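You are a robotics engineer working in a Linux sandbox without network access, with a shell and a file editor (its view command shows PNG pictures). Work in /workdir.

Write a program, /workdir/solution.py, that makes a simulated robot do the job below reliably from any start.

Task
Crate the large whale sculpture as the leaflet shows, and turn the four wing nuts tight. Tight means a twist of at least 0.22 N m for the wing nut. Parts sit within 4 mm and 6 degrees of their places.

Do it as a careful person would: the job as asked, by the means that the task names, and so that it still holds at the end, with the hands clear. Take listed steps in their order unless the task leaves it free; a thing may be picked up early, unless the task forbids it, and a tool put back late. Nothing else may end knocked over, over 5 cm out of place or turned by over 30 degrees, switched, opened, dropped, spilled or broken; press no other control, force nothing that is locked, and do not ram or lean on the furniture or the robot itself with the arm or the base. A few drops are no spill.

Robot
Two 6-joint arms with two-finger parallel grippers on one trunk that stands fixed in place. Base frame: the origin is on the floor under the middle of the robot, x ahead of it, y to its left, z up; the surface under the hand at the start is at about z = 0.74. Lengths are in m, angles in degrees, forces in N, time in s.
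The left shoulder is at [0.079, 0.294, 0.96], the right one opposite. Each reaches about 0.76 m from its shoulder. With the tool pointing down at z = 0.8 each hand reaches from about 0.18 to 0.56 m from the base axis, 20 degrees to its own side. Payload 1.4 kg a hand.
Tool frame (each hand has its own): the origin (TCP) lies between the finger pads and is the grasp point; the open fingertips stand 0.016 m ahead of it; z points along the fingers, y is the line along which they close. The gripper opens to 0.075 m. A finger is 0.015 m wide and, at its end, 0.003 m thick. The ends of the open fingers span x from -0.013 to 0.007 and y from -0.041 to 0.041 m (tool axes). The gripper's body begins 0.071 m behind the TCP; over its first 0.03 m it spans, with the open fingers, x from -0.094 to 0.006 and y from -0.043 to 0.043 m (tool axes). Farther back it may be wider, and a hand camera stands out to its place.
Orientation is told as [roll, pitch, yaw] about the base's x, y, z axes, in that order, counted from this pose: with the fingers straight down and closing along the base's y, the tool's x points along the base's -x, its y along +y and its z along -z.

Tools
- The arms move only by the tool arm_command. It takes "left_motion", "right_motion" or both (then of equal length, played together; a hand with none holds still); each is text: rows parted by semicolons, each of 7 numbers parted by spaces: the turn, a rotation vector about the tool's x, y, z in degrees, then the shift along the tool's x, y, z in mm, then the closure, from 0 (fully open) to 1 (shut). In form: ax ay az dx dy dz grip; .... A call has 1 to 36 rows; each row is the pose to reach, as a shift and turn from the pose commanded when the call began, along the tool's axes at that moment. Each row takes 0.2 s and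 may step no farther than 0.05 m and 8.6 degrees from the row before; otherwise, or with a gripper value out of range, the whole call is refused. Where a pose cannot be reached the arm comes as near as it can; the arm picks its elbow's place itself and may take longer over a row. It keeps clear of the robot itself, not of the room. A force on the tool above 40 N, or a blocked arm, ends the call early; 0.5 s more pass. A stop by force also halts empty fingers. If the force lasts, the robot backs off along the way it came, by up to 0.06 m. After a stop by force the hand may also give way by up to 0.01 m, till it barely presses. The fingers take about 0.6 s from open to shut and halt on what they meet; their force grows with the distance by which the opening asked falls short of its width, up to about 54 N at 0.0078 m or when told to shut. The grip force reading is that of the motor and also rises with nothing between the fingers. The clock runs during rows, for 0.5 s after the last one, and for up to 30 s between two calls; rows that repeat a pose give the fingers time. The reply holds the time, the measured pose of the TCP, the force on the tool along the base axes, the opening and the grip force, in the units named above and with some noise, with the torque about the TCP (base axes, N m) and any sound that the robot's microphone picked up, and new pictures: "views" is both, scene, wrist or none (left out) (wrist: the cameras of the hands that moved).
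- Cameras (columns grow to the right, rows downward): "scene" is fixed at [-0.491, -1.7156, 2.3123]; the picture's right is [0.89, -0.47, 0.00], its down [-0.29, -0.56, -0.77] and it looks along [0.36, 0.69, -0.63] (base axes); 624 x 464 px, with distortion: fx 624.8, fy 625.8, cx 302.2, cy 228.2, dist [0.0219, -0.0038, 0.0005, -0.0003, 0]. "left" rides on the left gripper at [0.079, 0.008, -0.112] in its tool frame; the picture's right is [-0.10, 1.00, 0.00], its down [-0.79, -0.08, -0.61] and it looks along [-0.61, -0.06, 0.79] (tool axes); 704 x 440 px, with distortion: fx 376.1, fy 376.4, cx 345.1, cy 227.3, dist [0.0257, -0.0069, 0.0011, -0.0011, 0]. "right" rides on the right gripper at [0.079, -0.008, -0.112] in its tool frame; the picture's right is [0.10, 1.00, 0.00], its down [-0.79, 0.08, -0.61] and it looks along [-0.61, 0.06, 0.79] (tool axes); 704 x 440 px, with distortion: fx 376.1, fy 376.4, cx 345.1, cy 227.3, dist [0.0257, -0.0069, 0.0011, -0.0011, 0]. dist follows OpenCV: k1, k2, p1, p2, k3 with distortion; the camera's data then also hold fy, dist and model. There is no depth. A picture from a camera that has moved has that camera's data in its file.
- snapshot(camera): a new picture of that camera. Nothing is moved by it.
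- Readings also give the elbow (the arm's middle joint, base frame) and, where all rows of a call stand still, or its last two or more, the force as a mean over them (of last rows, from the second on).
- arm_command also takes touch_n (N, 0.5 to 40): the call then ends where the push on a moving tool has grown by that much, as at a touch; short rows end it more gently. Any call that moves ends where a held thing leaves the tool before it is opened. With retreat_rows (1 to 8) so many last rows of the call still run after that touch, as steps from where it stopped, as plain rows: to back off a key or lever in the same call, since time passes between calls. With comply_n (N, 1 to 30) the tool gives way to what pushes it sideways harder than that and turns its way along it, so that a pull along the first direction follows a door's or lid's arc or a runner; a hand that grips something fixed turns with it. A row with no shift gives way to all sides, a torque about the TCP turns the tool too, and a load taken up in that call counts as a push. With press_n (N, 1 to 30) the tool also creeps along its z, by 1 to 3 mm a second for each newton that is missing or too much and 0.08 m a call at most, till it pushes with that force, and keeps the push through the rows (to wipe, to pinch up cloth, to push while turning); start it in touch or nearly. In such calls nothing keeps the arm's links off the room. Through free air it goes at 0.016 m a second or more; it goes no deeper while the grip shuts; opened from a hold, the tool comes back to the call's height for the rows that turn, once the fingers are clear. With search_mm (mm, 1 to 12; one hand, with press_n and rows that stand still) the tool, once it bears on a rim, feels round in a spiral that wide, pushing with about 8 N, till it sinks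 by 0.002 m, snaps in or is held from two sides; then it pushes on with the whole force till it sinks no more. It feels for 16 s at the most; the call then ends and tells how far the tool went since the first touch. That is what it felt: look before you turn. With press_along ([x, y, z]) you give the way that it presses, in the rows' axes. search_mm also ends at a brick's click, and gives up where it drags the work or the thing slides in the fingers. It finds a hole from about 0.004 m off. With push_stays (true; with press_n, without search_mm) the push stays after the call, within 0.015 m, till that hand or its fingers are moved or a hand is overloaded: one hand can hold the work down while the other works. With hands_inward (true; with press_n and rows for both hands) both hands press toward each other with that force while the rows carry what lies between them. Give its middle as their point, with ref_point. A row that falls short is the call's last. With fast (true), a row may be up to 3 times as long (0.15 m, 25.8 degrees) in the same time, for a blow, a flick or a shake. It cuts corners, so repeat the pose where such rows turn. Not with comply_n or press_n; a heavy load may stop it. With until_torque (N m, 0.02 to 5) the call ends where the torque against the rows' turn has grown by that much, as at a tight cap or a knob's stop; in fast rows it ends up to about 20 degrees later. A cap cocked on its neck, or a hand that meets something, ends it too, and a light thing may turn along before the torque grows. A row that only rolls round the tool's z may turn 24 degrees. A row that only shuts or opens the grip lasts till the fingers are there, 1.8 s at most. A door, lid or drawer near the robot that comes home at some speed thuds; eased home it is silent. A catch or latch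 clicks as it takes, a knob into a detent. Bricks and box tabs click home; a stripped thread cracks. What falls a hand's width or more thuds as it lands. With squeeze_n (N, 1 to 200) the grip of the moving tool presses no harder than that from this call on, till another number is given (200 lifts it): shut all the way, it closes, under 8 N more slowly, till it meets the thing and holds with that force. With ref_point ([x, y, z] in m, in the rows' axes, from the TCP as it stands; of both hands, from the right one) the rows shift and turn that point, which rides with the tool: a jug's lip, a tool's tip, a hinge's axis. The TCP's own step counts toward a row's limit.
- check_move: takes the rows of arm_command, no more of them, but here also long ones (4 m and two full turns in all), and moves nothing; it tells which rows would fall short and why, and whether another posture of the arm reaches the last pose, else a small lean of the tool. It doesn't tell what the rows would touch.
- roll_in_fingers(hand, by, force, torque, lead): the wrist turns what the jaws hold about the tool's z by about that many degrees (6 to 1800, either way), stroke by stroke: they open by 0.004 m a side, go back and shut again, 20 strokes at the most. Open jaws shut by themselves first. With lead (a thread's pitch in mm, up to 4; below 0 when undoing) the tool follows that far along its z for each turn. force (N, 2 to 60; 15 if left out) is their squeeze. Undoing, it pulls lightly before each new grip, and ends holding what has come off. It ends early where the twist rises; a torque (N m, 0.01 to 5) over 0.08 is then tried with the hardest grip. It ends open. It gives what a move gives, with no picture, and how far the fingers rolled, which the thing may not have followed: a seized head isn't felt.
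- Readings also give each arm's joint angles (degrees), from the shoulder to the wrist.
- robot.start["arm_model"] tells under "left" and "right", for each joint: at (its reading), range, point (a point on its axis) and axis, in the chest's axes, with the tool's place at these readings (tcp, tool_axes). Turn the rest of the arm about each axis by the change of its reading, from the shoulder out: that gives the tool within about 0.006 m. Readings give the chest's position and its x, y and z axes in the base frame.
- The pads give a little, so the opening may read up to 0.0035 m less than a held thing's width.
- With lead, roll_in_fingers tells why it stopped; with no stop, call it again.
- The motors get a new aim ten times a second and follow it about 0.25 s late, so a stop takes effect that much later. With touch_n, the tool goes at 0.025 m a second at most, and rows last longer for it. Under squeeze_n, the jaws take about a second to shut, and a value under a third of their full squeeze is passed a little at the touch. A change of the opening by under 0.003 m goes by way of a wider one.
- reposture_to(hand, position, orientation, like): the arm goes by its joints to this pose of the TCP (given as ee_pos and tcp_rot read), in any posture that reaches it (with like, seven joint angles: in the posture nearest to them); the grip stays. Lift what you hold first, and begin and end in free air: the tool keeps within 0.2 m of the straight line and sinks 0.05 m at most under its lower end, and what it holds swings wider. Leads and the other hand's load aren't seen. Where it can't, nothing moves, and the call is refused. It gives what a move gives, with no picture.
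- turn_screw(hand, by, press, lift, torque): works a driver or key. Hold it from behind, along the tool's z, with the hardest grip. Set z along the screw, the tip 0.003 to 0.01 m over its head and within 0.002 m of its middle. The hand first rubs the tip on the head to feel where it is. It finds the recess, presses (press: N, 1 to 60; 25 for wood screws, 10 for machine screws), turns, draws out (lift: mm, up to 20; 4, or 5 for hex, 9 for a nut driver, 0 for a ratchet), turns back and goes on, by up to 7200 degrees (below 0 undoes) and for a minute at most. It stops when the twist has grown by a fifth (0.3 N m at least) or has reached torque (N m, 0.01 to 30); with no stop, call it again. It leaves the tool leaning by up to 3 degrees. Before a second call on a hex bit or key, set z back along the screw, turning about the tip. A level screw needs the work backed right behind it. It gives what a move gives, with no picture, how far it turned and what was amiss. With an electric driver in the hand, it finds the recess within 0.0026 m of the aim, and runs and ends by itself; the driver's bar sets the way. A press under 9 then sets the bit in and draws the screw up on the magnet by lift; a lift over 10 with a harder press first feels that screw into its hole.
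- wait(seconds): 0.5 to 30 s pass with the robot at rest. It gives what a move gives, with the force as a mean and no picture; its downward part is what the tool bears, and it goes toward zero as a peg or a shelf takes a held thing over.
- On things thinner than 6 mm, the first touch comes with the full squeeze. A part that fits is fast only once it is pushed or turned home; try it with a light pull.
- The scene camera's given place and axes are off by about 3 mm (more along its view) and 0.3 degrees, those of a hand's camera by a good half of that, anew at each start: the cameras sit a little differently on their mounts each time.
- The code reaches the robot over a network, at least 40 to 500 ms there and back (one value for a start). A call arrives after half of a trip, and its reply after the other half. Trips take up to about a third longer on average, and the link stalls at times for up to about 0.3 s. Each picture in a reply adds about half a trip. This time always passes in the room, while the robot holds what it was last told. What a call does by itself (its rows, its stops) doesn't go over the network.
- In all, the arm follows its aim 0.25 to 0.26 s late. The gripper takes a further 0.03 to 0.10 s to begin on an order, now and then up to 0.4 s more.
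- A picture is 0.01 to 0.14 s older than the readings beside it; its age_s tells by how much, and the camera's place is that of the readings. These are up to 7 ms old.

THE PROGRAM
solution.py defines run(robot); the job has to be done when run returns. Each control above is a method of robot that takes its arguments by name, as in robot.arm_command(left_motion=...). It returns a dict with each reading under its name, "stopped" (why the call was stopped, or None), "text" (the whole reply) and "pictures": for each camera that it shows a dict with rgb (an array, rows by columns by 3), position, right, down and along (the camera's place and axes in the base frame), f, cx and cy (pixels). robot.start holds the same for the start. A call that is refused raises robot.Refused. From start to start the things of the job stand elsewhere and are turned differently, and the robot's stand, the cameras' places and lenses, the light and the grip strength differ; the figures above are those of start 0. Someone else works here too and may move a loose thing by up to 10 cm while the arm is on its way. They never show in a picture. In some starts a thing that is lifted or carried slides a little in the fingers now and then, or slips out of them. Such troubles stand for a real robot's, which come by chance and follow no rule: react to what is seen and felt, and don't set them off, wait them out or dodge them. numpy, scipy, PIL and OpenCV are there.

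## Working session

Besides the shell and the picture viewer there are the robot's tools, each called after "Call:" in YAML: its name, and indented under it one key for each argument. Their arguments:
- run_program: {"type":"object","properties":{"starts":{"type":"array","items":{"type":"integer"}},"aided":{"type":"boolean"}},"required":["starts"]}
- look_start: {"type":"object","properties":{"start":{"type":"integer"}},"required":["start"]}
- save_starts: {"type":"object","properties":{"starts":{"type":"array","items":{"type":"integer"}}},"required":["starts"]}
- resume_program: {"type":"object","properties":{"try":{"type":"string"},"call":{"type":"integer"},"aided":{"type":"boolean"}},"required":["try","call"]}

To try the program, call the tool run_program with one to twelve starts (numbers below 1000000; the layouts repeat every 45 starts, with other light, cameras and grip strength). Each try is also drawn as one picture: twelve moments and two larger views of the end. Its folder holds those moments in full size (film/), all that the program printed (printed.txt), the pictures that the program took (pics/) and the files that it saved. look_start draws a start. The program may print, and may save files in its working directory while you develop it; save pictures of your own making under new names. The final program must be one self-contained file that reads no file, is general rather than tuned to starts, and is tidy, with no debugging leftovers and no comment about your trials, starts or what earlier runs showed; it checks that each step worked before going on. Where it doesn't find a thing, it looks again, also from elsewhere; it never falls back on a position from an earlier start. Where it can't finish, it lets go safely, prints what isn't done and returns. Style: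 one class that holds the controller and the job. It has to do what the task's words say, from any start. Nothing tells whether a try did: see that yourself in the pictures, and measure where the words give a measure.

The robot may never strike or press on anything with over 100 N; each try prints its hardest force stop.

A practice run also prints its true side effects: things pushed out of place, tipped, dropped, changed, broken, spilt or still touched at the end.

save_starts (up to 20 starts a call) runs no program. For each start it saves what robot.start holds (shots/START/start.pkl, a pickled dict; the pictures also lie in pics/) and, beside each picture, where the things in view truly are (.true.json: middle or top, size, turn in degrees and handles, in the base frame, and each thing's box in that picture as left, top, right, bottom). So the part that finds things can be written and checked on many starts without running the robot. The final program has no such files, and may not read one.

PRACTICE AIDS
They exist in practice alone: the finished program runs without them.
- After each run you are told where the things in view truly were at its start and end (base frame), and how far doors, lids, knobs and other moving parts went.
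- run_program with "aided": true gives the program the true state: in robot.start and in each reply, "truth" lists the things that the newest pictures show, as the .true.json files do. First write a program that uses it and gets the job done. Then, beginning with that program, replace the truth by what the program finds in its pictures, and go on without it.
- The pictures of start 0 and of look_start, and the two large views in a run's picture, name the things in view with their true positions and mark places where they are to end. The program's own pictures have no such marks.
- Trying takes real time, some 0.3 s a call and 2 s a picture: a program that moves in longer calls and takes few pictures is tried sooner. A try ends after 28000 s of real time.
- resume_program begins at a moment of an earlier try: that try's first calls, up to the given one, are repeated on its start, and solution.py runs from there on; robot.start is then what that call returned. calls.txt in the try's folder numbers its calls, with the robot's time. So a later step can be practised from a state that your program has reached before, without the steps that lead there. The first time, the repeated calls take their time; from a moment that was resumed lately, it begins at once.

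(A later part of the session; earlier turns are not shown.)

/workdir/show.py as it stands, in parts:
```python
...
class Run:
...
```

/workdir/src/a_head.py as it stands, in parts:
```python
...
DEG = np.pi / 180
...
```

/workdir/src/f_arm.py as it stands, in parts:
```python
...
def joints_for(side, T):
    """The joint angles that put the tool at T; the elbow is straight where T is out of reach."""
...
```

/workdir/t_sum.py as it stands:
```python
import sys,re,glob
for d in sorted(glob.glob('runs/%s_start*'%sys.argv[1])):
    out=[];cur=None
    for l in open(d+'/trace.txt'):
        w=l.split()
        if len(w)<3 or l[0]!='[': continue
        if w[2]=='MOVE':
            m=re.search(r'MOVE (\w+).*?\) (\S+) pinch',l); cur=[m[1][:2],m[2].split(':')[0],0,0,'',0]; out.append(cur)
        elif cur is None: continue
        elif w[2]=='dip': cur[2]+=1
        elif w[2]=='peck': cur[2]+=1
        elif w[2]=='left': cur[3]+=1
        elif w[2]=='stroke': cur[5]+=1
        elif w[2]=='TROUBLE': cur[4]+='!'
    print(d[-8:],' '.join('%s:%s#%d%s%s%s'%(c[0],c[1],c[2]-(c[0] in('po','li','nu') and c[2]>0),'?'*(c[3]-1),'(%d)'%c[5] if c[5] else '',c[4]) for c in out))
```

```bash
cd /workdir && cat src/f_arm.py | sed -n 1,175p; ls runs | grep 040; cat harness.py
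```

```text
# ---------------------------------------------------------------- the arms

LIMITS = np.radians([[-142, 167], [-82, 112], [32, 169], [-82, 82], [8, 172], [-115, 115]]).T   # where it follows truly
STIFFNESS = np.array([80.0, 80.0, 80.0, 12.0, 10.0, 10.0])       # N m a radian
# An arm's errors, as (expected, standard deviation): each joint's offset, a share that changes from posture to posture,
# its play, its give per N m and its play under weight; then the nudge of the arm's root and that of its tool.
ERRORS = [(np.zeros(6), np.radians([1.0, 1.0, 1.0, 3.0, 3.0, 3.0])),
          (np.zeros(6), np.radians([0.08, 0.08, 0.08, 0.12, 0.12, 0.12])),
          (np.radians([0.11, 0.05, 0.03, 0.03, 0.03, 0.03]), np.radians(np.full(6, 0.04))),
          (np.radians([0.0, 0.04, 0.04, 0.4, 0.3, 0.3]), np.radians([0.001, 0.03, 0.05, 0.15, 0.2, 0.2])),
          (np.radians([0.0, 0.0, 0.0, 0.1, 0.14, 0.05]), np.radians([0.001, 0.001, 0.001, 0.1, 0.06, 0.06])),
          (np.zeros(6), np.r_[np.array([10, 10, 5]) * MM, np.radians([0.3, 0.3, 0.3])]),
          (np.zeros(6), np.r_[np.full(3, 2.5 * MM), np.radians([0.25, 0.25, 0.25])])]
ARM_STATES = 6 * len(ERRORS)
LOCAL, ROOT, TOOL = slice(6, 12), slice(30, 36), slice(36, 42)


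def about(axis, angle):
    T = np.zeros(np.shape(angle) + (4, 4))
    i, j = (axis + 1) % 3, (axis + 2) % 3
    T[..., axis, axis] = T[..., 3, 3] = 1
    T[..., i, i] = T[..., j, j] = np.cos(angle)
    T[..., j, i] = np.sin(angle)
    T[..., i, j] = -T[..., j, i]
    return T


def shoulder(side):
    return np.array([0.06, -0.3 * side, 0.96])


def chain(side, q):
    """The frames after each joint and the tool's, in the robot's frame; side is 1 on the right and -1 on the left."""
    steps = ((shoulder(side), 2, side), ((0.02, 0, 0), 1, 1), ((0, 0, 0.264), 1, 1), ((-0.06, 0, 0.245), 1, 1),
             ((0, 0, 0.074), 0, side), ((0, 0, 0), 1, 1))
    frames = [np.eye(4)]
    for k, (step, axis, sign) in enumerate(steps):
        joint = about(axis, sign * q[..., k])
        joint[..., :3, 3] = step
        frames.append(frames[-1] @ joint)
    return frames[1:] + [frames[-1] @ pose((0.044, 0.1663 * side, 0), np.array([[1, 0, 0], [0, 0, side], [0, -side, 0]]))]


def joint_axes(side, frames):
    """Each joint's point and direction."""
    axes = [sign * F[..., :3, axis] for F, axis, sign in zip(frames, (2, 1, 1, 1, 0, 1), (side, 1, 1, 1, side, 1))]
    return np.stack([F[..., :3, 3] for F in frames[:6]], -2), np.stack(axes, -2)


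def jacobian(side, frames):
    """How the joints nudge the tool, in its own axes."""
    points, axes = joint_axes(side, frames)
    R, p = frames[6][:3, :3], frames[6][:3, 3]
    return np.vstack([(np.cross(axes, p - points) @ R).T, (axes @ R).T])


def joints_for(side, T):
    """The joint angles that put the tool at T; the elbow is straight where T is out of reach."""
    w = apply(T, (-0.044, 0, -0.1663)) - shoulder(side)
    q1 = np.arctan2(w[..., 1], w[..., 0])
    z = (about(2, -q1) @ T)[..., :3, 2]
    q5 = np.arccos(np.clip(side * z[..., 1], -1, 1))
    pitch = wrap(np.arctan2(z[..., 0], z[..., 2]) - np.pi / 2) + np.pi / 2
    out, up = np.hypot(w[..., 0], w[..., 1]) - 0.02 - 0.074 * np.sin(pitch), w[..., 2] - 0.074 * np.cos(pitch)
    upper, fore = 0.264, np.hypot(0.06, 0.245)
    bend = np.arccos(np.clip((out ** 2 + up ** 2 - upper ** 2 - fore ** 2) / (2 * upper * fore), -1, 1))
    q2 = np.arctan2(out, up) - np.arctan2(fore * np.sin(bend), upper + fore * np.cos(bend))
    q3 = bend + np.arctan2(0.06, 0.245)
    x = (about(0, -side * q5) @ about(1, -pitch) @ about(2, -q1) @ T)[..., :3, 0]
    return np.stack([side * q1, q2, q3, pitch - q2 - q3, q5, np.arctan2(-x[..., 2], x[..., 0])], -1)


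def within_range(side, q):
    """The posture within the joints' range that puts the tool nearest to where q puts it."""
    goal, weights = chain(side, q)[6], np.repeat([1 / MM, 5 / DEG], 3)
    q, held = q.copy(), np.zeros(6, bool)
    while (beyond := np.clip(q, *LIMITS) - q).any():
        worst = np.abs(beyond).argmax()
        q[worst], held[worst] = np.clip(q, *LIMITS)[worst], True
        for _ in range(3):
            frames = chain(side, q)
            A = (jacobian(side, frames) * weights[:, None])[:, ~held]
            q[~held] += np.linalg.solve(A.T @ A + 100 * np.eye(A.shape[1]), A.T @ (offset(frames[6], goal) * weights))
    return q


def weight_torques(side, frames, load=0.0):
    """The torque on each joint from the arm's own weight and from a load in newtons."""
    points, axes = joint_axes(side, frames)
    links = (points[..., 1:4, :] + points[..., 2:5, :]) / 2
    places = [*np.moveaxis(links, -2, 0), points[..., 4, :], apply(frames[6], (-0.035, 0, -0.1)), frames[6][..., :3, 3]]
    torques = 0
    for place, newtons, last in zip(places, (12.8, 8.8, 4.4, 3.4, 7.8, load), (1, 2, 3, 4, 5, 5)):
        arm = place[..., None, :] - points
        torques = torques + newtons * (arm[..., 0] * axes[..., 1] - arm[..., 1] * axes[..., 0]) * (np.arange(6) <= last)
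    return torques


def friction(side, q):
    """How far each moving joint trails its aim; the shoulder's friction grows with its load."""
    load = abs(weight_torques(side, chain(side, q))[1])
    return np.radians([0.18, 0.12 + 0.055 * load, 0.33, 0.26, 0.22, 0.28])


def strain(q, margin=2):
    """How awkward a posture is: infinite beyond the joints' range, and growing toward its ends."""
    room = np.minimum(q - LIMITS[0], LIMITS[1] - q) / DEG
    cost = (np.maximum(1 - room / (10, 10, 18, 7, 30, 10), 0) ** 2).sum(-1)
    return np.where(room.min(-1) > margin, cost, np.inf)


def finger_bodies(width):
    """The corners of the convex pieces of the fingers and of the gripper's body, in the tool's frame."""
    pieces = ([(6.5, 16, 0, 3), (-5, 16, 0, 3), (-29, -10, 0.5, 7), (7, -10, 0.5, 7)],
              [(7, -10, 0.5, 7), (-29, -10, 0.5, 7), (-55, -36, 1.5, 17), (-55, -61, 2, 25), (8.5, -61, 2, 25), (8, -51, 2, 25)],
              [(-55, -36, 1.5, 17), (-96, -51, 2, 25), (-96, -61, 2, 25), (-55, -61, 2, 25)])
    bodies = [np.array([(x, s * (width / MM / 2 + y), z) for x, z, *faces in piece for y in faces]) * MM
              for piece in pieces for s in (1, -1)]
    return bodies + [np.array([(x, y, z) for x in (7, -97) for y in (-half, half) for z in levels]) * MM
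                     for half, levels in ((43, (-71, -86)), (37, (-61, -71)))]


def fingertip_shape():
    """The outline of the open fingers' ends as the hand's camera sees it."""
    pieces = block(rectangle(100, 90, -45), -86, -80)
    for s in (1, -1):
        line = np.array([(7, 44.6, -10), (6.5, 40.3, 16.5), (6.5, 37.5, 16), (-4.5, 37.5, 16), (-27, 37.5, -10)]) * (1, s, 1)
        pieces += [piece for a, b in zip(line, line[1:]) for piece in edge(a, b, EX, -EZ)]
    return make_shape(pieces, 1.5)


def tool_turn(heading, tilt, yaw=0.0):
    """The tool's axes when it leans by tilt toward the heading and is rolled by yaw; all in degrees."""
    return turn(EZ * heading * DEG) @ turn(EY * -tilt * DEG) @ turn(EZ * yaw * DEG) * (-1, 1, -1)


def lookouts(side):
    """Postures well above the bench from which to search it."""
    poses = [pose(shoulder(side) + (radius, 0, height), tool_turn(0, tilt, yaw)) for radius in (0.26, 0.34, 0.42, 0.5)
             for height in (0.0, 0.07, 0.14) for tilt in (-12, 4, 20, 35) for yaw in (-70, -35, 0, 35, 70)]
    postures = joints_for(side, np.array(poses))
    postures = postures[strain(postures) < 0.3]
    return np.concatenate([postures + np.eye(6)[0] * heading * DEG for heading in range(-60, 70, 14)])


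def hand_balls(side):
    """Balls that cover the hand: middle, radius and the finger (1, -1, or 0 for none) that each moves with."""
    balls = []
    for z, edge_x, thick in ((14.4, -6.5, 3.2), (9, -11.5, 4), (2, -18, 5), (-7, -26, 6.5), (-19, -38, 11), (-33, -52, 17),
                             (-48, -80, 24)):
        r = thick / 2
        for x in np.linspace(7 - r, edge_x + r, int((7 - edge_x - thick) / max(4.5, 1.4 * r)) + 2):
            balls += [(x, s * r, z, r, s) for s in (1, -1)]
    balls += [(x, y, -73, 15, 0) for x in (-4, -30, -57, -84) for y in (-32, -11, 11, 32)]
    balls += [(-46, 0, z, 34, 0) for z in (-110, -145, -180)] + [(x, -4 * side, -119, 8, 0) for x in (0, 20, 40, 58)]
    return np.array(balls + [(83, -8 * side, -118, 17, 0)]) * (MM, MM, MM, MM, 1)


def spread_hand(balls, width):
    """Middles and radii of the hand's balls at an opening."""
    return balls[:, :3] + np.multiply.outer(width, balls[:, 4:] * EY / 2), balls[:, 3]


def arm_balls(frames):
    """Middles and radii of balls that cover the upper arm, the forearm and the wrist."""
    links = ((1, [(0, 0, 160, 40), (0, 0, 210, 40)]),
             (2, [(0, 0, 0, 50), (-55, 33, 32, 47), (-55, -33, 32, 47), (-60, 0, 85, 41), (-58, 0, 140, 41), (-62, 0, 195, 43),
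                  (-58, 0, 250, 54)]),
             (4, [(0, 0, 0, 36), (-70, 0, 0, 46)]))
    middles = [apply(frames[k], np.array(balls)[:, :3] * MM) for k, balls in links]
    return np.concatenate(middles, -2), np.array([ball[3] for _, balls in links for ball in balls]) * MM
040_start114
040_start115
040_start116
040_start117
040_start118
040_start119
040_start120
040_start121
040_start122
040_start123
040_start124
040_start125
import glob,pickle,sys,time,json,os,io,traceback
os.environ.setdefault('OMP_NUM_THREADS','1');os.environ.setdefault('OPENBLAS_NUM_THREADS','1')
_src=''.join(open(_f).read() for _f in sorted(glob.glob('/workdir/src/*.py')))
import linecache; linecache.cache['all.py']=(len(_src),None,_src.splitlines(True),'all.py')
exec(compile(_src,'all.py','exec'))
cv2.setNumThreads(1)
np.set_printoptions(precision=2,suppress=True,linewidth=200)
U6=np.repeat([MM,DEG],3)
def parts_of(kit):
    d={p.name:p for p in vars(kit).values() if isinstance(p,Record)}
    for n,(a,b) in kit.racks.items(): d[n+' rack']=a; d[n+' rack empty']=b
    return d
def dumps(obj,kit):
    ids={id(p):n for n,p in parts_of(kit).items()}
    f=io.BytesIO(); P=pickle.Pickler(f); P.persistent_id=lambda o:ids.get(id(o)) if isinstance(o,Record) else None; P.dump(obj); return f.getvalue()
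def loads(b,kit):
    P=pickle.Unpickler(io.BytesIO(b)); d=parts_of(kit); P.persistent_load=lambda n:d[n]; return P.load()
def fmt(T): return '(%.1f %.1f %.1f|%s)'%(*(T[:3,3]/MM),' '.join('%.1f'%a for a in Rotation.from_matrix(T[:3,:3]).as_euler('xyz',degrees=True)))
def tilt(T): return np.degrees(np.arccos(-T[2,2]))
def describe(p):
    G=p.thing.part.grasps[p.grasp]; sk=norm(offset(G,p.reach)[3:])/DEG
    s='%s%.0f'%(p.arm.name[0],tilt(p.thing.T@p.reach))+('s%.0f'%sk if sk>1 else '')+('R' if p.thing.part.rough[p.grasp] else '')
    if p.meeting is not None: s+='><%.0f,%.0f'%(tilt(p.meeting@G),tilt(p.meeting@p.thing.part.grasps[p.second])); G=p.thing.part.grasps[p.second]
    if p.seat: s+='/%.0f'%tilt(p.seat.T@p.end.way@G)+('v%.0f'%(p.end.drop/MM) if p.end.drop else '')+('L' if p.end.lean else '')
    else: s+='*'
    return s+':%.1f'%p.cost
WALL=85*60
SKIP=('survey','robot','kit','room','stand','log','shots','last_view','out','t0')
class Dev(Crater):
    def __init__(self,robot,resume=None):
        self.log=[];self.shots=[];self.last_view=None;self.n=0;self.clock=0;self.out=open('trace.txt','a');self.t0=time.time()
        if resume is None: Crater.__init__(self,robot); return
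        self.robot,self.kit,self.room,self.stand=robot,make_kit(),room_shape(),stand_shape()
        vars(self).update(loads(open(resume,'rb').read(),self.kit))
        for arm in self.arms: arm.lookouts=lookouts(arm.side); arm.balls=hand_balls(arm.side)
        new=make_steps(self.kit); self.ghosts=[]; self.floor=TABLE*MM
        for t in self.things: t.grudges=np.zeros(2*len(t.part.grasps)); t.stopovers=0
        for name,seats in self.steps.items():
            for a,b in zip(seats,new[name]): vars(a).update(vars(b),thing=a.thing,done=getattr(a,'done',bool(a.thing)))
        print('resumed',resume,self.clock,robot.start['clock'])
    def say(self,*a,show=False):
        s='[%d %.0f] '%(self.n,self.clock)+' '.join(str(x) for x in a); self.out.write(s+'\n'); self.out.flush()
        if show: print(s)
    def flush_view(self):
        v=self.last_view
        if v is not None:
            self.shots.append(dict(n=v.n,arm=v.arm.name,T=self.tool(v.arm)@v.arm.mount,mount=v.arm.mount,q=v.q,width=v.arm.width,prior=v.prior,T0=v.T0,tag=getattr(v,'tag',''),
                things=[(t.part,self.where(t)) for t in self.things],free=np.packbits(v.free)[::1].tobytes() if False else cv2.imencode('.png',v.free)[1]))
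            self.last_view=None
    def call(self,control,**a):
        self.flush_view()
        if time.time()-self.t0>WALL: raise ValueError('wall limit')
        r=Crater.call(self,control,**a); self.n+=1; self.clock=r['clock']
        self.log.append((self.n,control,a,{k:v for k,v in r.items() if k!='pictures'},[self.tool(x) for x in self.arms],[x.aim for x in self.arms]))
        if r.get('stopped'): self.say('STOPPED',control,r['stopped'])
        if 'out of reach' in r['text']: self.say('SHORT',[l for l in r['text'].split('\n') if 'out of reach' in l])
        if 'sound' in r['text'].lower(): self.say('SOUND',[l for l in r['text'].split('\n') if 'sound' in l.lower()])
        return r
    def picture(self,arm):
        v=Crater.picture(self,arm); v.n=self.n; v.prior=[self.where(t) for t in self.things]; v.T0=v.T; v.q=arm.q; self.last_view=v; return v
    def track(self,view,thing,*a,**k):
        T0=inv(self.tool(view.arm))@self.where(thing); f=Crater.track(self,view,thing,*a,**k)
        if f.seen: self.say('  track',view.arm.name,thing.part.name,'ok' if f.found else 'NO','share %.2f seen %.0f sur %.0f'%(f.share,f.seen,getattr(f,'surprise',0)),offset(T0,inv(self.tool(view.arm))@self.where(thing))/U6)
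        return f
    def detect(self,views,part,*a,**k):
        t=time.process_time(); F=Crater.detect(self,views,part,*a,**k)
        self.say('detect',part.name,'%.1fs'%(time.process_time()-t),*['\n      %s share %.2f merit %.0f lead %.0f'%(fmt(f.T),f.share,f.merit,f.lead) for f in F]); return F
    def note(self,arm,tag,miss):
        self.say(tag,*(miss/MM).round(1),'F',arm.force.round(0),'w %.1f'%(arm.width/MM))
    def settle(self,arm,goal,within,*a,**k):
        n=self.n; m=Crater.settle(self,arm,goal,within,*a,**k); self.say('settle %.2f in %d'%(m/MM,self.n-n)); return m
    def carry(self,m):
        self.say('MOVE',m.thing.part.name,fmt(m.thing.T),describe(m),'pinch',m.thing.part.pinches[m.grasp]/MM,'to',fmt(m.seat.T if m.seat else m.spot))
        Crater.carry(self,m)
    def advance(self,seats):
        try: Crater.advance(self,seats)
        except Exception as e: self.say('TROUBLE',repr(e),traceback.extract_tb(e.__traceback__)[-2].name); raise
        finally: self.checkpoint(seats[0].part.name[:4])
    def survey(self):
        Crater.survey(self); self.checkpoint('survey')
    def search(self,views,thing,*a,**k):
        T0=self.where(thing); r=Crater.search(self,views,thing,*a,**k); self.say('  search',thing.part.name,r,offset(T0,self.where(thing))/U6); return r
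    def plan_stroke(self,nut):
        arm,tools=Crater.plan_stroke(self,nut); self.say('STROKE',arm.name,fmt(nut.T),5*len(tools)-5,'tilt %.0f'%np.degrees(np.arccos(-tools[0][2,2]))); return arm,tools
    def claim(self,arm,thing,k):
        Crater.claim(self,arm,thing,k); self.say('grip w %.1f'%(arm.width/MM))
    def checkpoint(self,name):
        self.flush_view()
        open('ck_%s_%d.pkl'%(name,self.n),'wb').write(dumps({k:v for k,v in vars(self).items() if k not in SKIP},self.kit)); self.save()
    def save(self):
        self.flush_view()
        open('log.pkl','wb').write(dumps((self.log,self.shots),self.kit))
def guarded(J,f):
    try: f()
    except Exception as e:
        J.say(traceback.format_exc()); print(traceback.format_exc()[-300:])
    J.checkpoint('end'); J.say('end cpu %.0f wall %.0f'%(time.process_time(),time.time()-J.t0),show=True)
```

```bash
cd /workdir && cat mock.py | head -150; python t_sum.py 040 | head -80
```

```text
# kinematic smoke test: real planning/motion code, perfect arms, no vision
from show import *
import sim, traceback
_R=Run('036_start91',sim.KIT); _S=_R.state('survey')
class Mock(Crater):
    def __init__(s,J,verbose=False):
        vars(s).update(vars(J)); s.robot=Record(Refused=KeyError); s.n=0; s.expect=0; s.verbose=verbose; s.out=[]; s.tw=0; s.low=99; s.hang=True
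        for a,b in zip(s.arms,_S.arms):
            a.lens=b.lens; a.mount=b.mount; a.lookouts=lookouts(a.side); a.aim=chain(a.side,a.q)[6]; a.force=np.zeros(3); a.torque=np.zeros(3); a.mat=None
        s.P=np.eye(len(s.P))*1e-8
    def call(s,control,**a): s.n+=1; return dict(text='',stopped=None)
    def send(s,arm,aims,grip=None,**o):
        assert np.isfinite(aims).all()
        g0=arm.grip; r=Crater.send(s,arm,aims,grip,**o)
        if abs(arm.grip-g0)>1e-6: arm.width=max((1-arm.grip)*OPEN,s.expect if s.closing else 0)
        return r
    closing=False
    def set_opening(s,arm,width,**o):
        s.closing=width==0; r=Crater.set_opening(s,arm,width,**o); s.closing=False; return r
    def drive(s,arm,rows,*a,**k):
        r=Crater.drive(s,arm,rows,*a,**k); rows=np.array(rows)
        over=np.maximum(LIMITS[0]-rows,rows-LIMITS[1]).max()/DEG
        if over>1.5: s.out.append('LIM%.0f@%s'%(over,s.caller()))
        gap=s.clearance(arm,rows,arm.width,s.obstacles(*s.target)).min()/MM
        if gap<-1.5:
            o=s.other(arm); far=np.radians([-90,-22,106,78,90,0]); g2=s.clearance(arm,rows,arm.width,[],beside=far).min()/MM; g3=s.clearance(arm,rows,arm.width,s.obstacles(*s.target),beside=far).min()/MM
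            kind='self' if g2<gap+0.1 else 'thing' if g3<gap+0.1 else 'arm'
            if not(kind=='arm' and gap>-15 and 'hand_over' in s.caller()) and not('is_caught' in s.caller() and gap>-3): s.out.append('HIT%.0f%s@%s'%(gap,kind,s.caller()))
        arm.q=np.clip(rows[-1],*LIMITS); arm.sag=np.zeros(6); return r
    target=[]
    def caller(s): return '.'.join([f.name for f in traceback.extract_stack() if f.filename=='all.py' and f.name not in('follow','slide','bear','bear_down','drive','do_job','do_step','advance','carry')][-2:])
    def learn_sag(s,*a): pass
    def picture(s,arm): s.n+=1; return Record(arm=arm,T=s.tool(arm)@arm.mount)
    def track(s,*a,**k): return Record(found=True,share=1.0,seen=100)
    def is_gone(s,*a): return False
    def masks_for(s,*a): return None
    def support(s,views,shape,tries,*a): return np.zeros(len(tries))
    def search(s,views,thing,cov,guesses=(),likely=None):
        if likely is not None:
            high=(apply(thing.T,thing.part.shape.middle)-apply(likely,thing.part.shape.middle))[2]
            thing.T=likely@pose(EZ*high*0.5)@about(1,0.06) if high>0.03 and s.hang else likely
        return True
    def pick(s,m): s.expect=m.thing.part.widths[m.grasp]-0.0007; s.target=[m.thing]; Crater.pick(s,m)
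    def hand_over(s,g,meet,k): s.expect=g.held.part.widths[k]-0.0007; Crater.hand_over(s,g,meet,k)
    def is_caught(s,arm): Crater.is_caught(s,arm); return True
    def screw_down(s,seat): s.expect=0.0147; s.tw=0; s.target=[seat.thing]; Crater.screw_down(s,seat)
    def twist(s,arm,nut): s.tw+=1; return 0.05+max(s.tw-20,0)*0.1
    def see_nut(s,arm,nut): Crater.see_nut(s,arm,nut); nut.T=shifted(nut.seat.T,-EZ*0.0062*(s.tw>20)); return True
    def tamp(s,t,seat): a=Crater.tamp(s,t,seat); s.out.append('tamp-'+a.name[0]); return a
    def post_helper(s,arm,*a):
        c=Crater.post_helper(s,arm,*a)
        if len(c)<2 and arm.held.part is not s.kit.nut: s.out.append('nohelp')
        return c
    def carry(s,m):
        s.out.append('\n   '*s.verbose+m.thing.part.name[:2]+':'+H.describe(m)); Crater.carry(s,m)
    def advance(s,seats):
        try: Crater.advance(s,seats)
        except (RuntimeError,LookupError) as e: s.out.append('!!(%s@%s)'%(e,'.'.join(f.name for f in traceback.extract_tb(e.__traceback__)[-4:-1]))); raise
    def survey(s): pass
    def refind(s,t): t.lost=False
def run_mock(J,verbose=False):
    M=Mock(J,verbose); import io,contextlib; f=io.StringIO()
    with contextlib.redirect_stdout(f):
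        try: M.do_job()
        except Exception: M.out.append(traceback.format_exc())
    ok='whale is crated' in f.getvalue()
    o=M.out if verbose else [x if x[2]!=':' else x.split(':')[0]+':'+x.split(':')[1] for k,x in enumerate(M.out) if x[2]!=':' or (k+1<len(M.out) and M.out[k+1][2]!=':')]
    return ok,M,o
if __name__=='__main__':
    for i in eval(sys.argv[1]):
        t=time.time()
        J=Run(i,sim.KIT).state('survey') if isinstance(i,str) else sim.world(i)
        if isinstance(i,str): J.steps=make_steps(J.kit)
        ok,M,o=run_mock(J,len(sys.argv)>2); print(i,'OK' if ok else 'FAIL','%.0fs'%(time.time()-t),M.n,*o,flush=True)
start114 cr:r6/6#1 cr:r15s15/0#1 wh:l36*#0! wh:l30*#0 wh:r36/36#0 po:r18/18#1 po:r36/36#1 po:r36/36#1 po:r54*#0 po:l48/48#1 lo:r18/18#1 lo:r12/12#1 sh:l24/24#1 sh:l12><92,50/30#1 lo:r24/24#1 lo:r30/30#1 sh:l24/24#1 sh:l18><86,39/42#2? li:r6/6#1 nu:r42/42#2! nu:r24/24#2 nu:r12/12#1! nu:r6/6#1 nu:r0/0#1 nu:l12/12#5
start115 cr:r48/48#2 po:r60s12*#0 cr:r51s15R*#0 cr:r6/6#1 wh:l42R*#0! wh:l32*#0 wh:l55/55#0 po:r24/24#1 po:r42/42#1 po:r36/36#1 po:r54s12/54#1 lo:r12/12#1 lo:r48/48v78L#1 sh:l36/36v19#1 sh:l12><92,50/30#1 lo:r30/30#2 lo:r48/48v34L#1 sh:l36/36#2 sh:l12><92,39/42#2 li:r42/42#1 nu:r24/24#3 nu:r0/0#1 nu:l18/18#1 nu:r48s15/48#1!!
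start116 cr:r48/48#1 cr:l38s28/30#1 wh:l32/32#0 po:l42/42#1 po:r30s12/30#4 po:l42/42#1 po:r42/42#1 lo:r24/24#1 lo:r6/6#1 sh:l24/24#1 sh:l12><88,53/30#1 lo:r30/30#1 lo:l30/30#1 sh:l18/18#1 sh:r54/54v31#0! sh:r54/54v31#0! sh:l54><41,86/0#1 li:r12/12#1 nu:r12/12#0! nu:r12/12#1 nu:r0/0#1 nu:l12/12#1 nu:l48s30/48#2
start117 cr:l54R*#0 cr:r6/6#1 cr:r54s12R*#0 cr:r12/12#1 wh:l24*#0 wh:l48/48#0! wh:l48/48#0! wh:l6*#0 wh:l6*#0 wh:l6*#0 wh:l6*#0 wh:l6*#0 wh:l6*#0 wh:l6*#0 wh:l6*#0 wh:l6*#0
start118 cr:r36/36#1 cr:r42s12/42#1 wh:l48/48#0 po:r18/18#1 po:r42/42#1 po:r18/18#1 po:r36/36#1 lo:r18/18#1 lo:r6/6#1 sh:l30/30#1 sh:l12><83,56/30#1 lo:r24/24#3 lo:l30/30#1 sh:l18/18#1? sh:l18><57,63/42#1 li:r6/6#1 nu:r6/6#1 nu:r42/42#1 nu:r0/0#1 nu:l12/12#3
start119 cr:r0/0#1 cr:r39s15/36#1 wh:l23*#0 wh:l48/48#0? po:r42/42#1 po:r12/12#1 po:r42/42#1 po:r36/36#1 lo:r18/18#1 lo:r6/6#1 sh:l30/30#2 sh:r54/54v56#1 lo:r24/24#1 lo:r30/30#1 sh:l24/24#1 sh:r60/60v16#0! sh:r60/60v31#0! sh:l18><57,63/42#2 li:r13s12/6#1 nu:r6/6#2 nu:r24/24#1 nu:r0/0#1 nu:l12/12#2
start120 cr:l39s15/36#1 cr:l55s15/54#1 wh:l42/42#0! wh:l54/54#0! wh:l42/42#0! wh:l54/54#0! wh:l37R*#0 wh:r18/18#0 po:r42/42#2 po:r72/72#2 po:r42/42#1 po:r36/36#3 lo:l18/18#1 lo:r54/54v56#1 sh:l30/30#1 sh:l12><92,50/30#2 lo:r54/54#1 lo:l30/30#1 sh:l18/18#1 sh:l60/60v34L#1 li:r42/42#1 nu:r24/24#4!! nu:r24/24#1! nu:r42/42#1 nu:r6/6#2! nu:r0/0#1!
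start121 cr:r44s15/42#3 cr:r53s28/54#1 wh:l23*#0 wh:l49/49#0 po:r24/24#1 po:r42/42#5 po:r18/18#1 po:r36/36#1 lo:r6/6#1 lo:r42/42v78L#1 sh:l36/36v19#2 sh:r60/60v56#1 lo:r12/12#1 lo:r42/42v34L#1 sh:l36/36#1 sh:r60/60v31#1 li:r22s12*#0 li:r12/12#1 nu:r48/48#2 nu:r36/36#5 nu:r6/6#1 nu:r6/6#1
start122 cr:r48/48#2 cr:r15s15/0#1 wh:l36*#0 wh:l26/26#0 po:r48/48#1 po:r18/18#1 po:r42/42#1 po:r36s12/36#1 lo:r18/18#1 lo:l24/24#1 sh:l30/30#2 sh:l12><92,50/30#1 lo:r54/54#1 lo:l30/30#1 sh:l18/18#1 sh:l54><52,80/6#1 li:r5/6#1 nu:r24/24#1 nu:r36/36#1 nu:l6/6#1 nu:r18/18#1
start123 cr:r12/12#1 cr:r30/30#1 wh:l30/30#0 nu:r14s43R*#0 po:r18/18#1 po:r18/18#1 po:l42/42#1 po:l39s15/36#1 lo:r0/0#1 lo:r12/12#1 sh:l6/6v38#1 sh:r18/18v56#1 lo:r0/0#1 lo:r0/0#1 sh:l6/6#1 sh:l30><75,55/24#2 li:r0/0#0! li:r48/48#1 nu:r0/0#1 nu:l48s15/48#1! nu:r0/0#1 nu:r12/12#1 nu:r2><43,81/18#1!!
start124 cr:r44s15/42#1 cr:r50s15R*#0 cr:l24/24#1 wh:l54s12*#0 wh:r36/36#0 po:r42/42#1 po:r18/18#1 po:l54/54#1 po:r66/66#1 lo:l24/24#1 lo:l0><78,65/66v78L#1 sh:l24/24#2 sh:l60/60v56#2 lo:l30/30#1 lo:l0><78,65/66v34L#1 sh:l24/24#1 sh:l60/60v16#1 li:r36/36#0! li:r54/54#24! li:r36/36#24! li:r6*#0 li:r36/36#3 nu:l36/36#1 nu:r42/42#1!! nu:l6/6#1 nu:r24/24#1
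start125 cr:r36/36#1 cr:r25s28/12#1 wh:l54s12*#0! wh:l54*#0! wh:l12*#0 wh:l49/49#0! wh:l30*#0 wh:l49/49#0 po:r24/24#1 po:r36/36#1 po:r30/30#1 po:r67s15/66#1 lo:r6/6#1 lo:r48/48v38#1 sh:l36/36v19#1 sh:l12><92,50/30#1 lo:r48/48#1 lo:r18/18#1 sh:l36/36#1 sh:l54><52,80/6#1 li:r36/36#1 nu:r42/42#1! nu:l42/42#1! nu:r42/42#1!! nu:r0/0#1! nu:r0/0#1 nu:r7s15/84#1 nu:l30s30R*#0! nu:l54/54#0!!
```

```bash
cd /workdir && for r in 114 115 116 117 118 119 120 121 122 123 124 125; do echo "== $r"; grep -E "TROUBLE|STOPPED|SHORT|SOUND" runs/040_start$r/trace.txt | cut -c1-260 | head -24; done
```

```text
== 114
[74 172] TROUBLE RuntimeError('the whale is not where it was') carry
[521 1068] TROUBLE RuntimeError('a nut has come off its rod') advance
[649 1306] TROUBLE RuntimeError('a nut has come off its rod') advance
== 115
[118 264] STOPPED arm_command stopped in row 2 (left hand): the held thing left the tool; the commanded pose is now the measured one
[118 264] TROUBLE RuntimeError('the whale has slipped out of the fingers') send
[810 1682] TROUBLE RuntimeError('a nut has come off its rod') advance
[831 1734] TROUBLE LookupError('no hand can bring a nut to its place') advance
== 116
[384 839] TROUBLE RuntimeError('there is no clear way for the right arm') travel
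[384 839] TROUBLE RuntimeError('there is no clear way for the right arm') travel
[455 988] TROUBLE RuntimeError('the nut is not where it was') carry
== 117
[126 325] TROUBLE RuntimeError('the whale is not where it was') carry
[134 355] TROUBLE RuntimeError('the whale is not where it was') carry
== 118
== 119
[393 905] TROUBLE RuntimeError('there is no clear way for the right arm') travel
[393 905] TROUBLE RuntimeError('there is no clear way for the right arm') travel
== 120
[76 180] TROUBLE RuntimeError('the whale is not where it was') carry
[86 205] TROUBLE RuntimeError('the whale is not where it was') carry
[95 231] TROUBLE RuntimeError('the whale is not where it was') carry
[104 255] TROUBLE RuntimeError('the whale is not where it was') carry
[543 1169] TROUBLE RuntimeError('a nut is not yet down and tight') advance
[582 1233] TROUBLE RuntimeError('a nut has come off its rod') advance
[628 1327] SHORT ["right hand out of reach, approached as far as the arm can: row 1 (row 1: the arm can't take that pose from this posture; short by 0.0 m and 3.0 degrees)"]
[631 1331] TROUBLE RuntimeError('the hand was stopped beside a nut') advance
[813 1682] TROUBLE RuntimeError('a nut has come off its rod') advance
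[898 1852] TROUBLE LookupError('no hand can bring a nut to its place') advance
== 121
[673 1355] STOPPED arm_command stopped in row 3 (right hand): the held thing left the tool; the commanded pose is now the measured one
== 122
[541 1152] SHORT ["right hand out of reach, approached as far as the arm can: row 1 (row 1: the arm can't take that pose from this posture; short by 0.0 m and 3.0 degrees)"]
== 123
[430 944] TROUBLE RuntimeError('the lid is not where it was') carry
[576 1235] TROUBLE RuntimeError('a nut has come off its rod') advance
[804 1689] TROUBLE RuntimeError('a nut has come off its rod') advance
[808 1696] TROUBLE LookupError('no hand can bring a nut to its place') advance
== 124
[462 986] TROUBLE RuntimeError('the lid is not where it was') carry
[561 1151] TROUBLE RuntimeError('the lid does not go into its place') put_in
[641 1290] TROUBLE RuntimeError('the lid does not go into its place') put_in
[736 1468] STOPPED arm_command stopped in row 3 (left hand): the held thing left the tool; the commanded pose is now the measured one
[804 1595] STOPPED arm_command stopped in row 3 (left hand): the held thing left the tool; the commanded pose is now the measured one
[808 1602] STOPPED arm_command stopped in row 4 (left hand): the held thing left the tool; the commanded pose is now the measured one
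[871 1712] SHORT ["right hand out of reach, approached as far as the arm can: row 1 (row 1: the arm can't take that pose from this posture; short by 0.0 m and 3.0 degrees)"]
[874 1715] TROUBLE RuntimeError('the hand was stopped beside a nut') advance
[881 1732] SHORT ["right hand out of reach, approached as far as the arm can: row 1 (row 1: the arm can't take that pose from this posture; short by 0.0 m and 3.0 degrees)"]
[884 1735] TROUBLE RuntimeError('the hand was stopped beside a nut') advance
== 125
[85 214] TROUBLE RuntimeError('there is no clear way for the left arm') travel
[96 236] TROUBLE RuntimeError('the whale is not where it was') carry
[123 301] TROUBLE RuntimeError('the whale is not where it was') carry
[534 1255] STOPPED arm_command stopped in row 4 (right hand): the held thing left the tool; the commanded pose is now the measured one
[545 1278] TROUBLE RuntimeError('a nut has come off its rod') advance
[616 1511] TROUBLE RuntimeError('a nut has come off its rod') advance
[652 1588] SHORT ["right hand out of reach, approached as far as the arm can: row 1 (row 1: the arm can't take that pose from this posture; short by 0.0 m and 4.0 degrees)"]
[655 1593] TROUBLE RuntimeError('the hand was stopped beside a nut') advance
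[678 1636] TROUBLE RuntimeError('a nut has come off its rod') advance
[719 1727] TROUBLE RuntimeError('a nut has come off its rod') advance
[920 2232] TROUBLE RuntimeError('the nut is not where it was') carry
[926 2253] TROUBLE RuntimeError('something near the nut has moved') carry
[969 2416] TROUBLE LookupError('a nut cannot be found') advance
```

```bash
cd /workdir && cat > q.py <<'E'
from show import *
import sim
for run,n in (('040_start124',871),('040_start124',881),('040_start120',628),('040_start125',652),('040_start122',541)):
    R=Run(run,sim.KIT)
    for e in R.log:
        if n-2<=e[0]<=n+1:
            r=e[3]; a=e[2]
            print(run,e[0],{k:(v[:150] if isinstance(v,str) else v) for k,v in a.items()},r['right_joint angles'],'aim',(joints_for(1,e[5][1])/DEG).round(1))
    print()
E
python q.py
```

```text
040_start124 869 {'right_motion': '-0.000 0.000 0.000 0.000 0.000 0.000 1.000'} [7.3, 59.2, 0.0, 43.7, 49.9, 43.8, -57.3] aim [  7.3  59.7  43.4  50.1  43.4 -57.3]
040_start124 870 {'right_motion': '11.554 1.163 10.791 1.124 4.143 -4.340 1.000;22.751 1.107 20.501 0.539 7.083 -3.146 1.000;34.021 1.081 30.145 -0.293 9.380 -1.418 1.000;45.457 1.055 3', 'fast': True, 'until_torque': 0.5} [25.7, 53.1, 0.0, 55.8, 38.5, 130.8, 50.4] aim [  7.3  59.7  43.4  50.1  43.4 -57.3]
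040_start124 871 {'right_motion': '-0.000 -0.000 -0.000 0.000 -0.000 -0.000 0.307;-1.849 -2.451 1.561 -20.223 7.472 -15.731 0.307;-16.931 -2.726 -11.676 -23.725 4.065 -14.474 0.307;-31.', 'fast': True} [25.6, 53.0, 0.0, 55.7, 38.5, 130.9, 50.4] aim [ 26.2  54.4  55.2  40.1 130.2  50.6]
040_start124 872 {'right_motion': '0.000 0.000 -0.000 0.000 0.000 0.000 0.307'} [25.6, 53.0, 0.0, 55.7, 38.5, 130.9, 50.4] aim [ 25.6  53.   55.7  38.5 130.9  50.4]

040_start124 879 {'right_motion': '0.000 -0.000 -0.000 -0.000 -0.000 -0.000 1.000'} [7.3, 58.9, 0.0, 44.0, 49.9, 44.0, -57.8] aim [  7.1  61.4  42.4  50.5  43.5 -57.8]
040_start124 880 {'right_motion': '11.513 1.195 10.650 0.731 5.852 -0.953 1.000;22.733 1.188 20.365 -0.051 8.876 -0.033 1.000;34.027 1.216 29.996 -0.999 11.264 1.496 1.000;45.490 1.242 ', 'fast': True, 'until_torque': 0.5} [26.1, 52.8, 0.0, 56.5, 37.6, 131.8, 50.0] aim [  7.1  61.4  42.4  50.5  43.5 -57.8]
040_start124 881 {'right_motion': '0.000 -0.000 0.000 0.000 -0.000 -0.000 0.307;-1.563 -1.893 1.975 -19.919 5.108 -13.499 0.307;-16.640 -2.779 -11.420 -25.813 1.851 -12.051 0.307;-31.54', 'fast': True} [26.0, 52.8, 0.0, 56.4, 37.7, 131.9, 49.9] aim [ 26.4  55.8  55.3  39.5 130.4  50.3]
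040_start124 882 {'right_motion': '0.000 0.000 -0.000 0.000 -0.000 -0.000 0.307'} [26.0, 52.8, 0.0, 56.4, 37.7, 131.9, 49.9] aim [ 26.   52.8  56.4  37.7 131.9  49.9]

040_start120 626 {'right_motion': '-0.000 0.000 0.000 0.000 -0.000 0.000 1.000'} [3.8, 56.0, 0.0, 48.2, 67.0, 47.3, -77.6] aim [  3.8  58.1  46.1  69.   47.  -77.8]
040_start120 627 {'right_motion': '11.261 0.830 11.580 0.389 2.157 -1.721 1.000;21.931 0.414 22.656 -0.463 3.740 -0.847 1.000;32.474 0.108 33.519 -1.555 5.486 0.169 1.000;43.007 -0.087 ', 'fast': True, 'until_torque': 0.5} [23.7, 58.8, 0.0, 42.7, 72.0, 135.7, 82.6] aim [  3.8  58.1  46.1  69.   47.  -77.8]
040_start120 628 {'right_motion': '0.000 -0.000 0.000 0.000 -0.000 0.000 0.307;-1.811 -1.277 1.192 -14.751 3.774 -12.711 0.307;-15.213 -0.913 -12.341 -15.834 2.268 -10.148 0.307;-28.980', 'fast': True} [23.6, 58.7, 0.0, 42.8, 71.9, 135.7, 82.7] aim [ 24.1  61.1  41.6  73.3 135.4  82.1]
040_start120 629 {'right_motion': '0.000 0.000 -0.000 0.000 -0.000 -0.000 0.307'} [23.6, 58.7, 0.0, 42.8, 71.9, 135.7, 82.7] aim [ 23.6  58.7  42.8  71.9 135.7  82.7]

040_start125 650 {'right_motion': '0.000 -0.000 -0.000 -0.000 -0.000 -0.000 1.000'} [18.8, 56.7, 0.0, 45.7, 52.4, 49.4, -59.1] aim [ 18.8  57.3  44.7  53.2  50.  -58.9]
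040_start125 651 {'right_motion': '10.366 1.306 11.683 1.585 6.713 -0.993 1.000;20.778 1.377 22.506 0.621 9.282 -0.840 1.000;31.191 1.507 33.220 -0.546 11.586 -0.230 1.000;41.713 1.677 ', 'fast': True, 'until_torque': 0.5} [36.1, 60.7, 0.0, 38.3, 59.1, 132.4, 64.2] aim [ 18.8  57.3  44.7  53.2  50.  -58.9]
040_start125 652 {'right_motion': '0.000 -0.000 0.000 -0.000 0.000 0.000 0.307;-0.952 -1.041 0.708 -8.704 3.569 -6.134 0.307;-15.425 -2.184 -12.334 -22.392 2.442 -12.552 0.307;-29.118 -', 'fast': True} [36.0, 60.8, 0.0, 38.0, 58.9, 132.6, 64.2] aim [ 36.5  63.5  34.3  63.6 131.6  64.2]
040_start125 653 {'right_motion': '0.000 0.000 -0.000 0.000 -0.000 0.000 0.307'} [36.0, 60.8, 0.0, 38.0, 58.9, 132.6, 64.2] aim [ 36.   60.8  38.   58.9 132.6  64.2]

040_start122 539 {'right_motion': '-0.145 -0.621 5.135 -4.293 -2.661 8.730 1.000;-0.145 -0.621 5.135 -4.293 -2.661 8.730 1.000', 'fast': False} [11.6, 45.4, 0.0, 62.3, 72.6, 83.7, -104.5] aim [  11.3   43.8   63.7   72.2   83.9 -107.2]
040_start122 540 {'seconds': 0.5} [11.6, 45.4, 0.0, 62.3, 72.6, 83.7, -104.2] aim [  11.9   45.8   62.1   72.1   83.4 -101.4]
040_start122 541 {'right_motion': '0.000 0.000 -0.000 0.000 -0.000 0.000 0.307'} [11.5, 45.3, 0.0, 62.2, 72.7, 83.8, -105.1] aim [  11.9   45.8   62.1   72.1   83.4 -101.4]
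040_start122 542 {'right_motion': '-0.720 0.030 -3.344 3.236 1.095 -3.137 0.307;-0.731 0.039 -3.343 3.078 0.843 -10.914 0.307;-0.738 0.041 -3.342 2.827 0.380 -22.496 0.307;-0.736 0.044 '} [11.4, 45.2, 0.0, 55.3, 80.4, 84.0, -108.3] aim [  11.9   45.8   62.1   72.1   83.4 -101.4]
```

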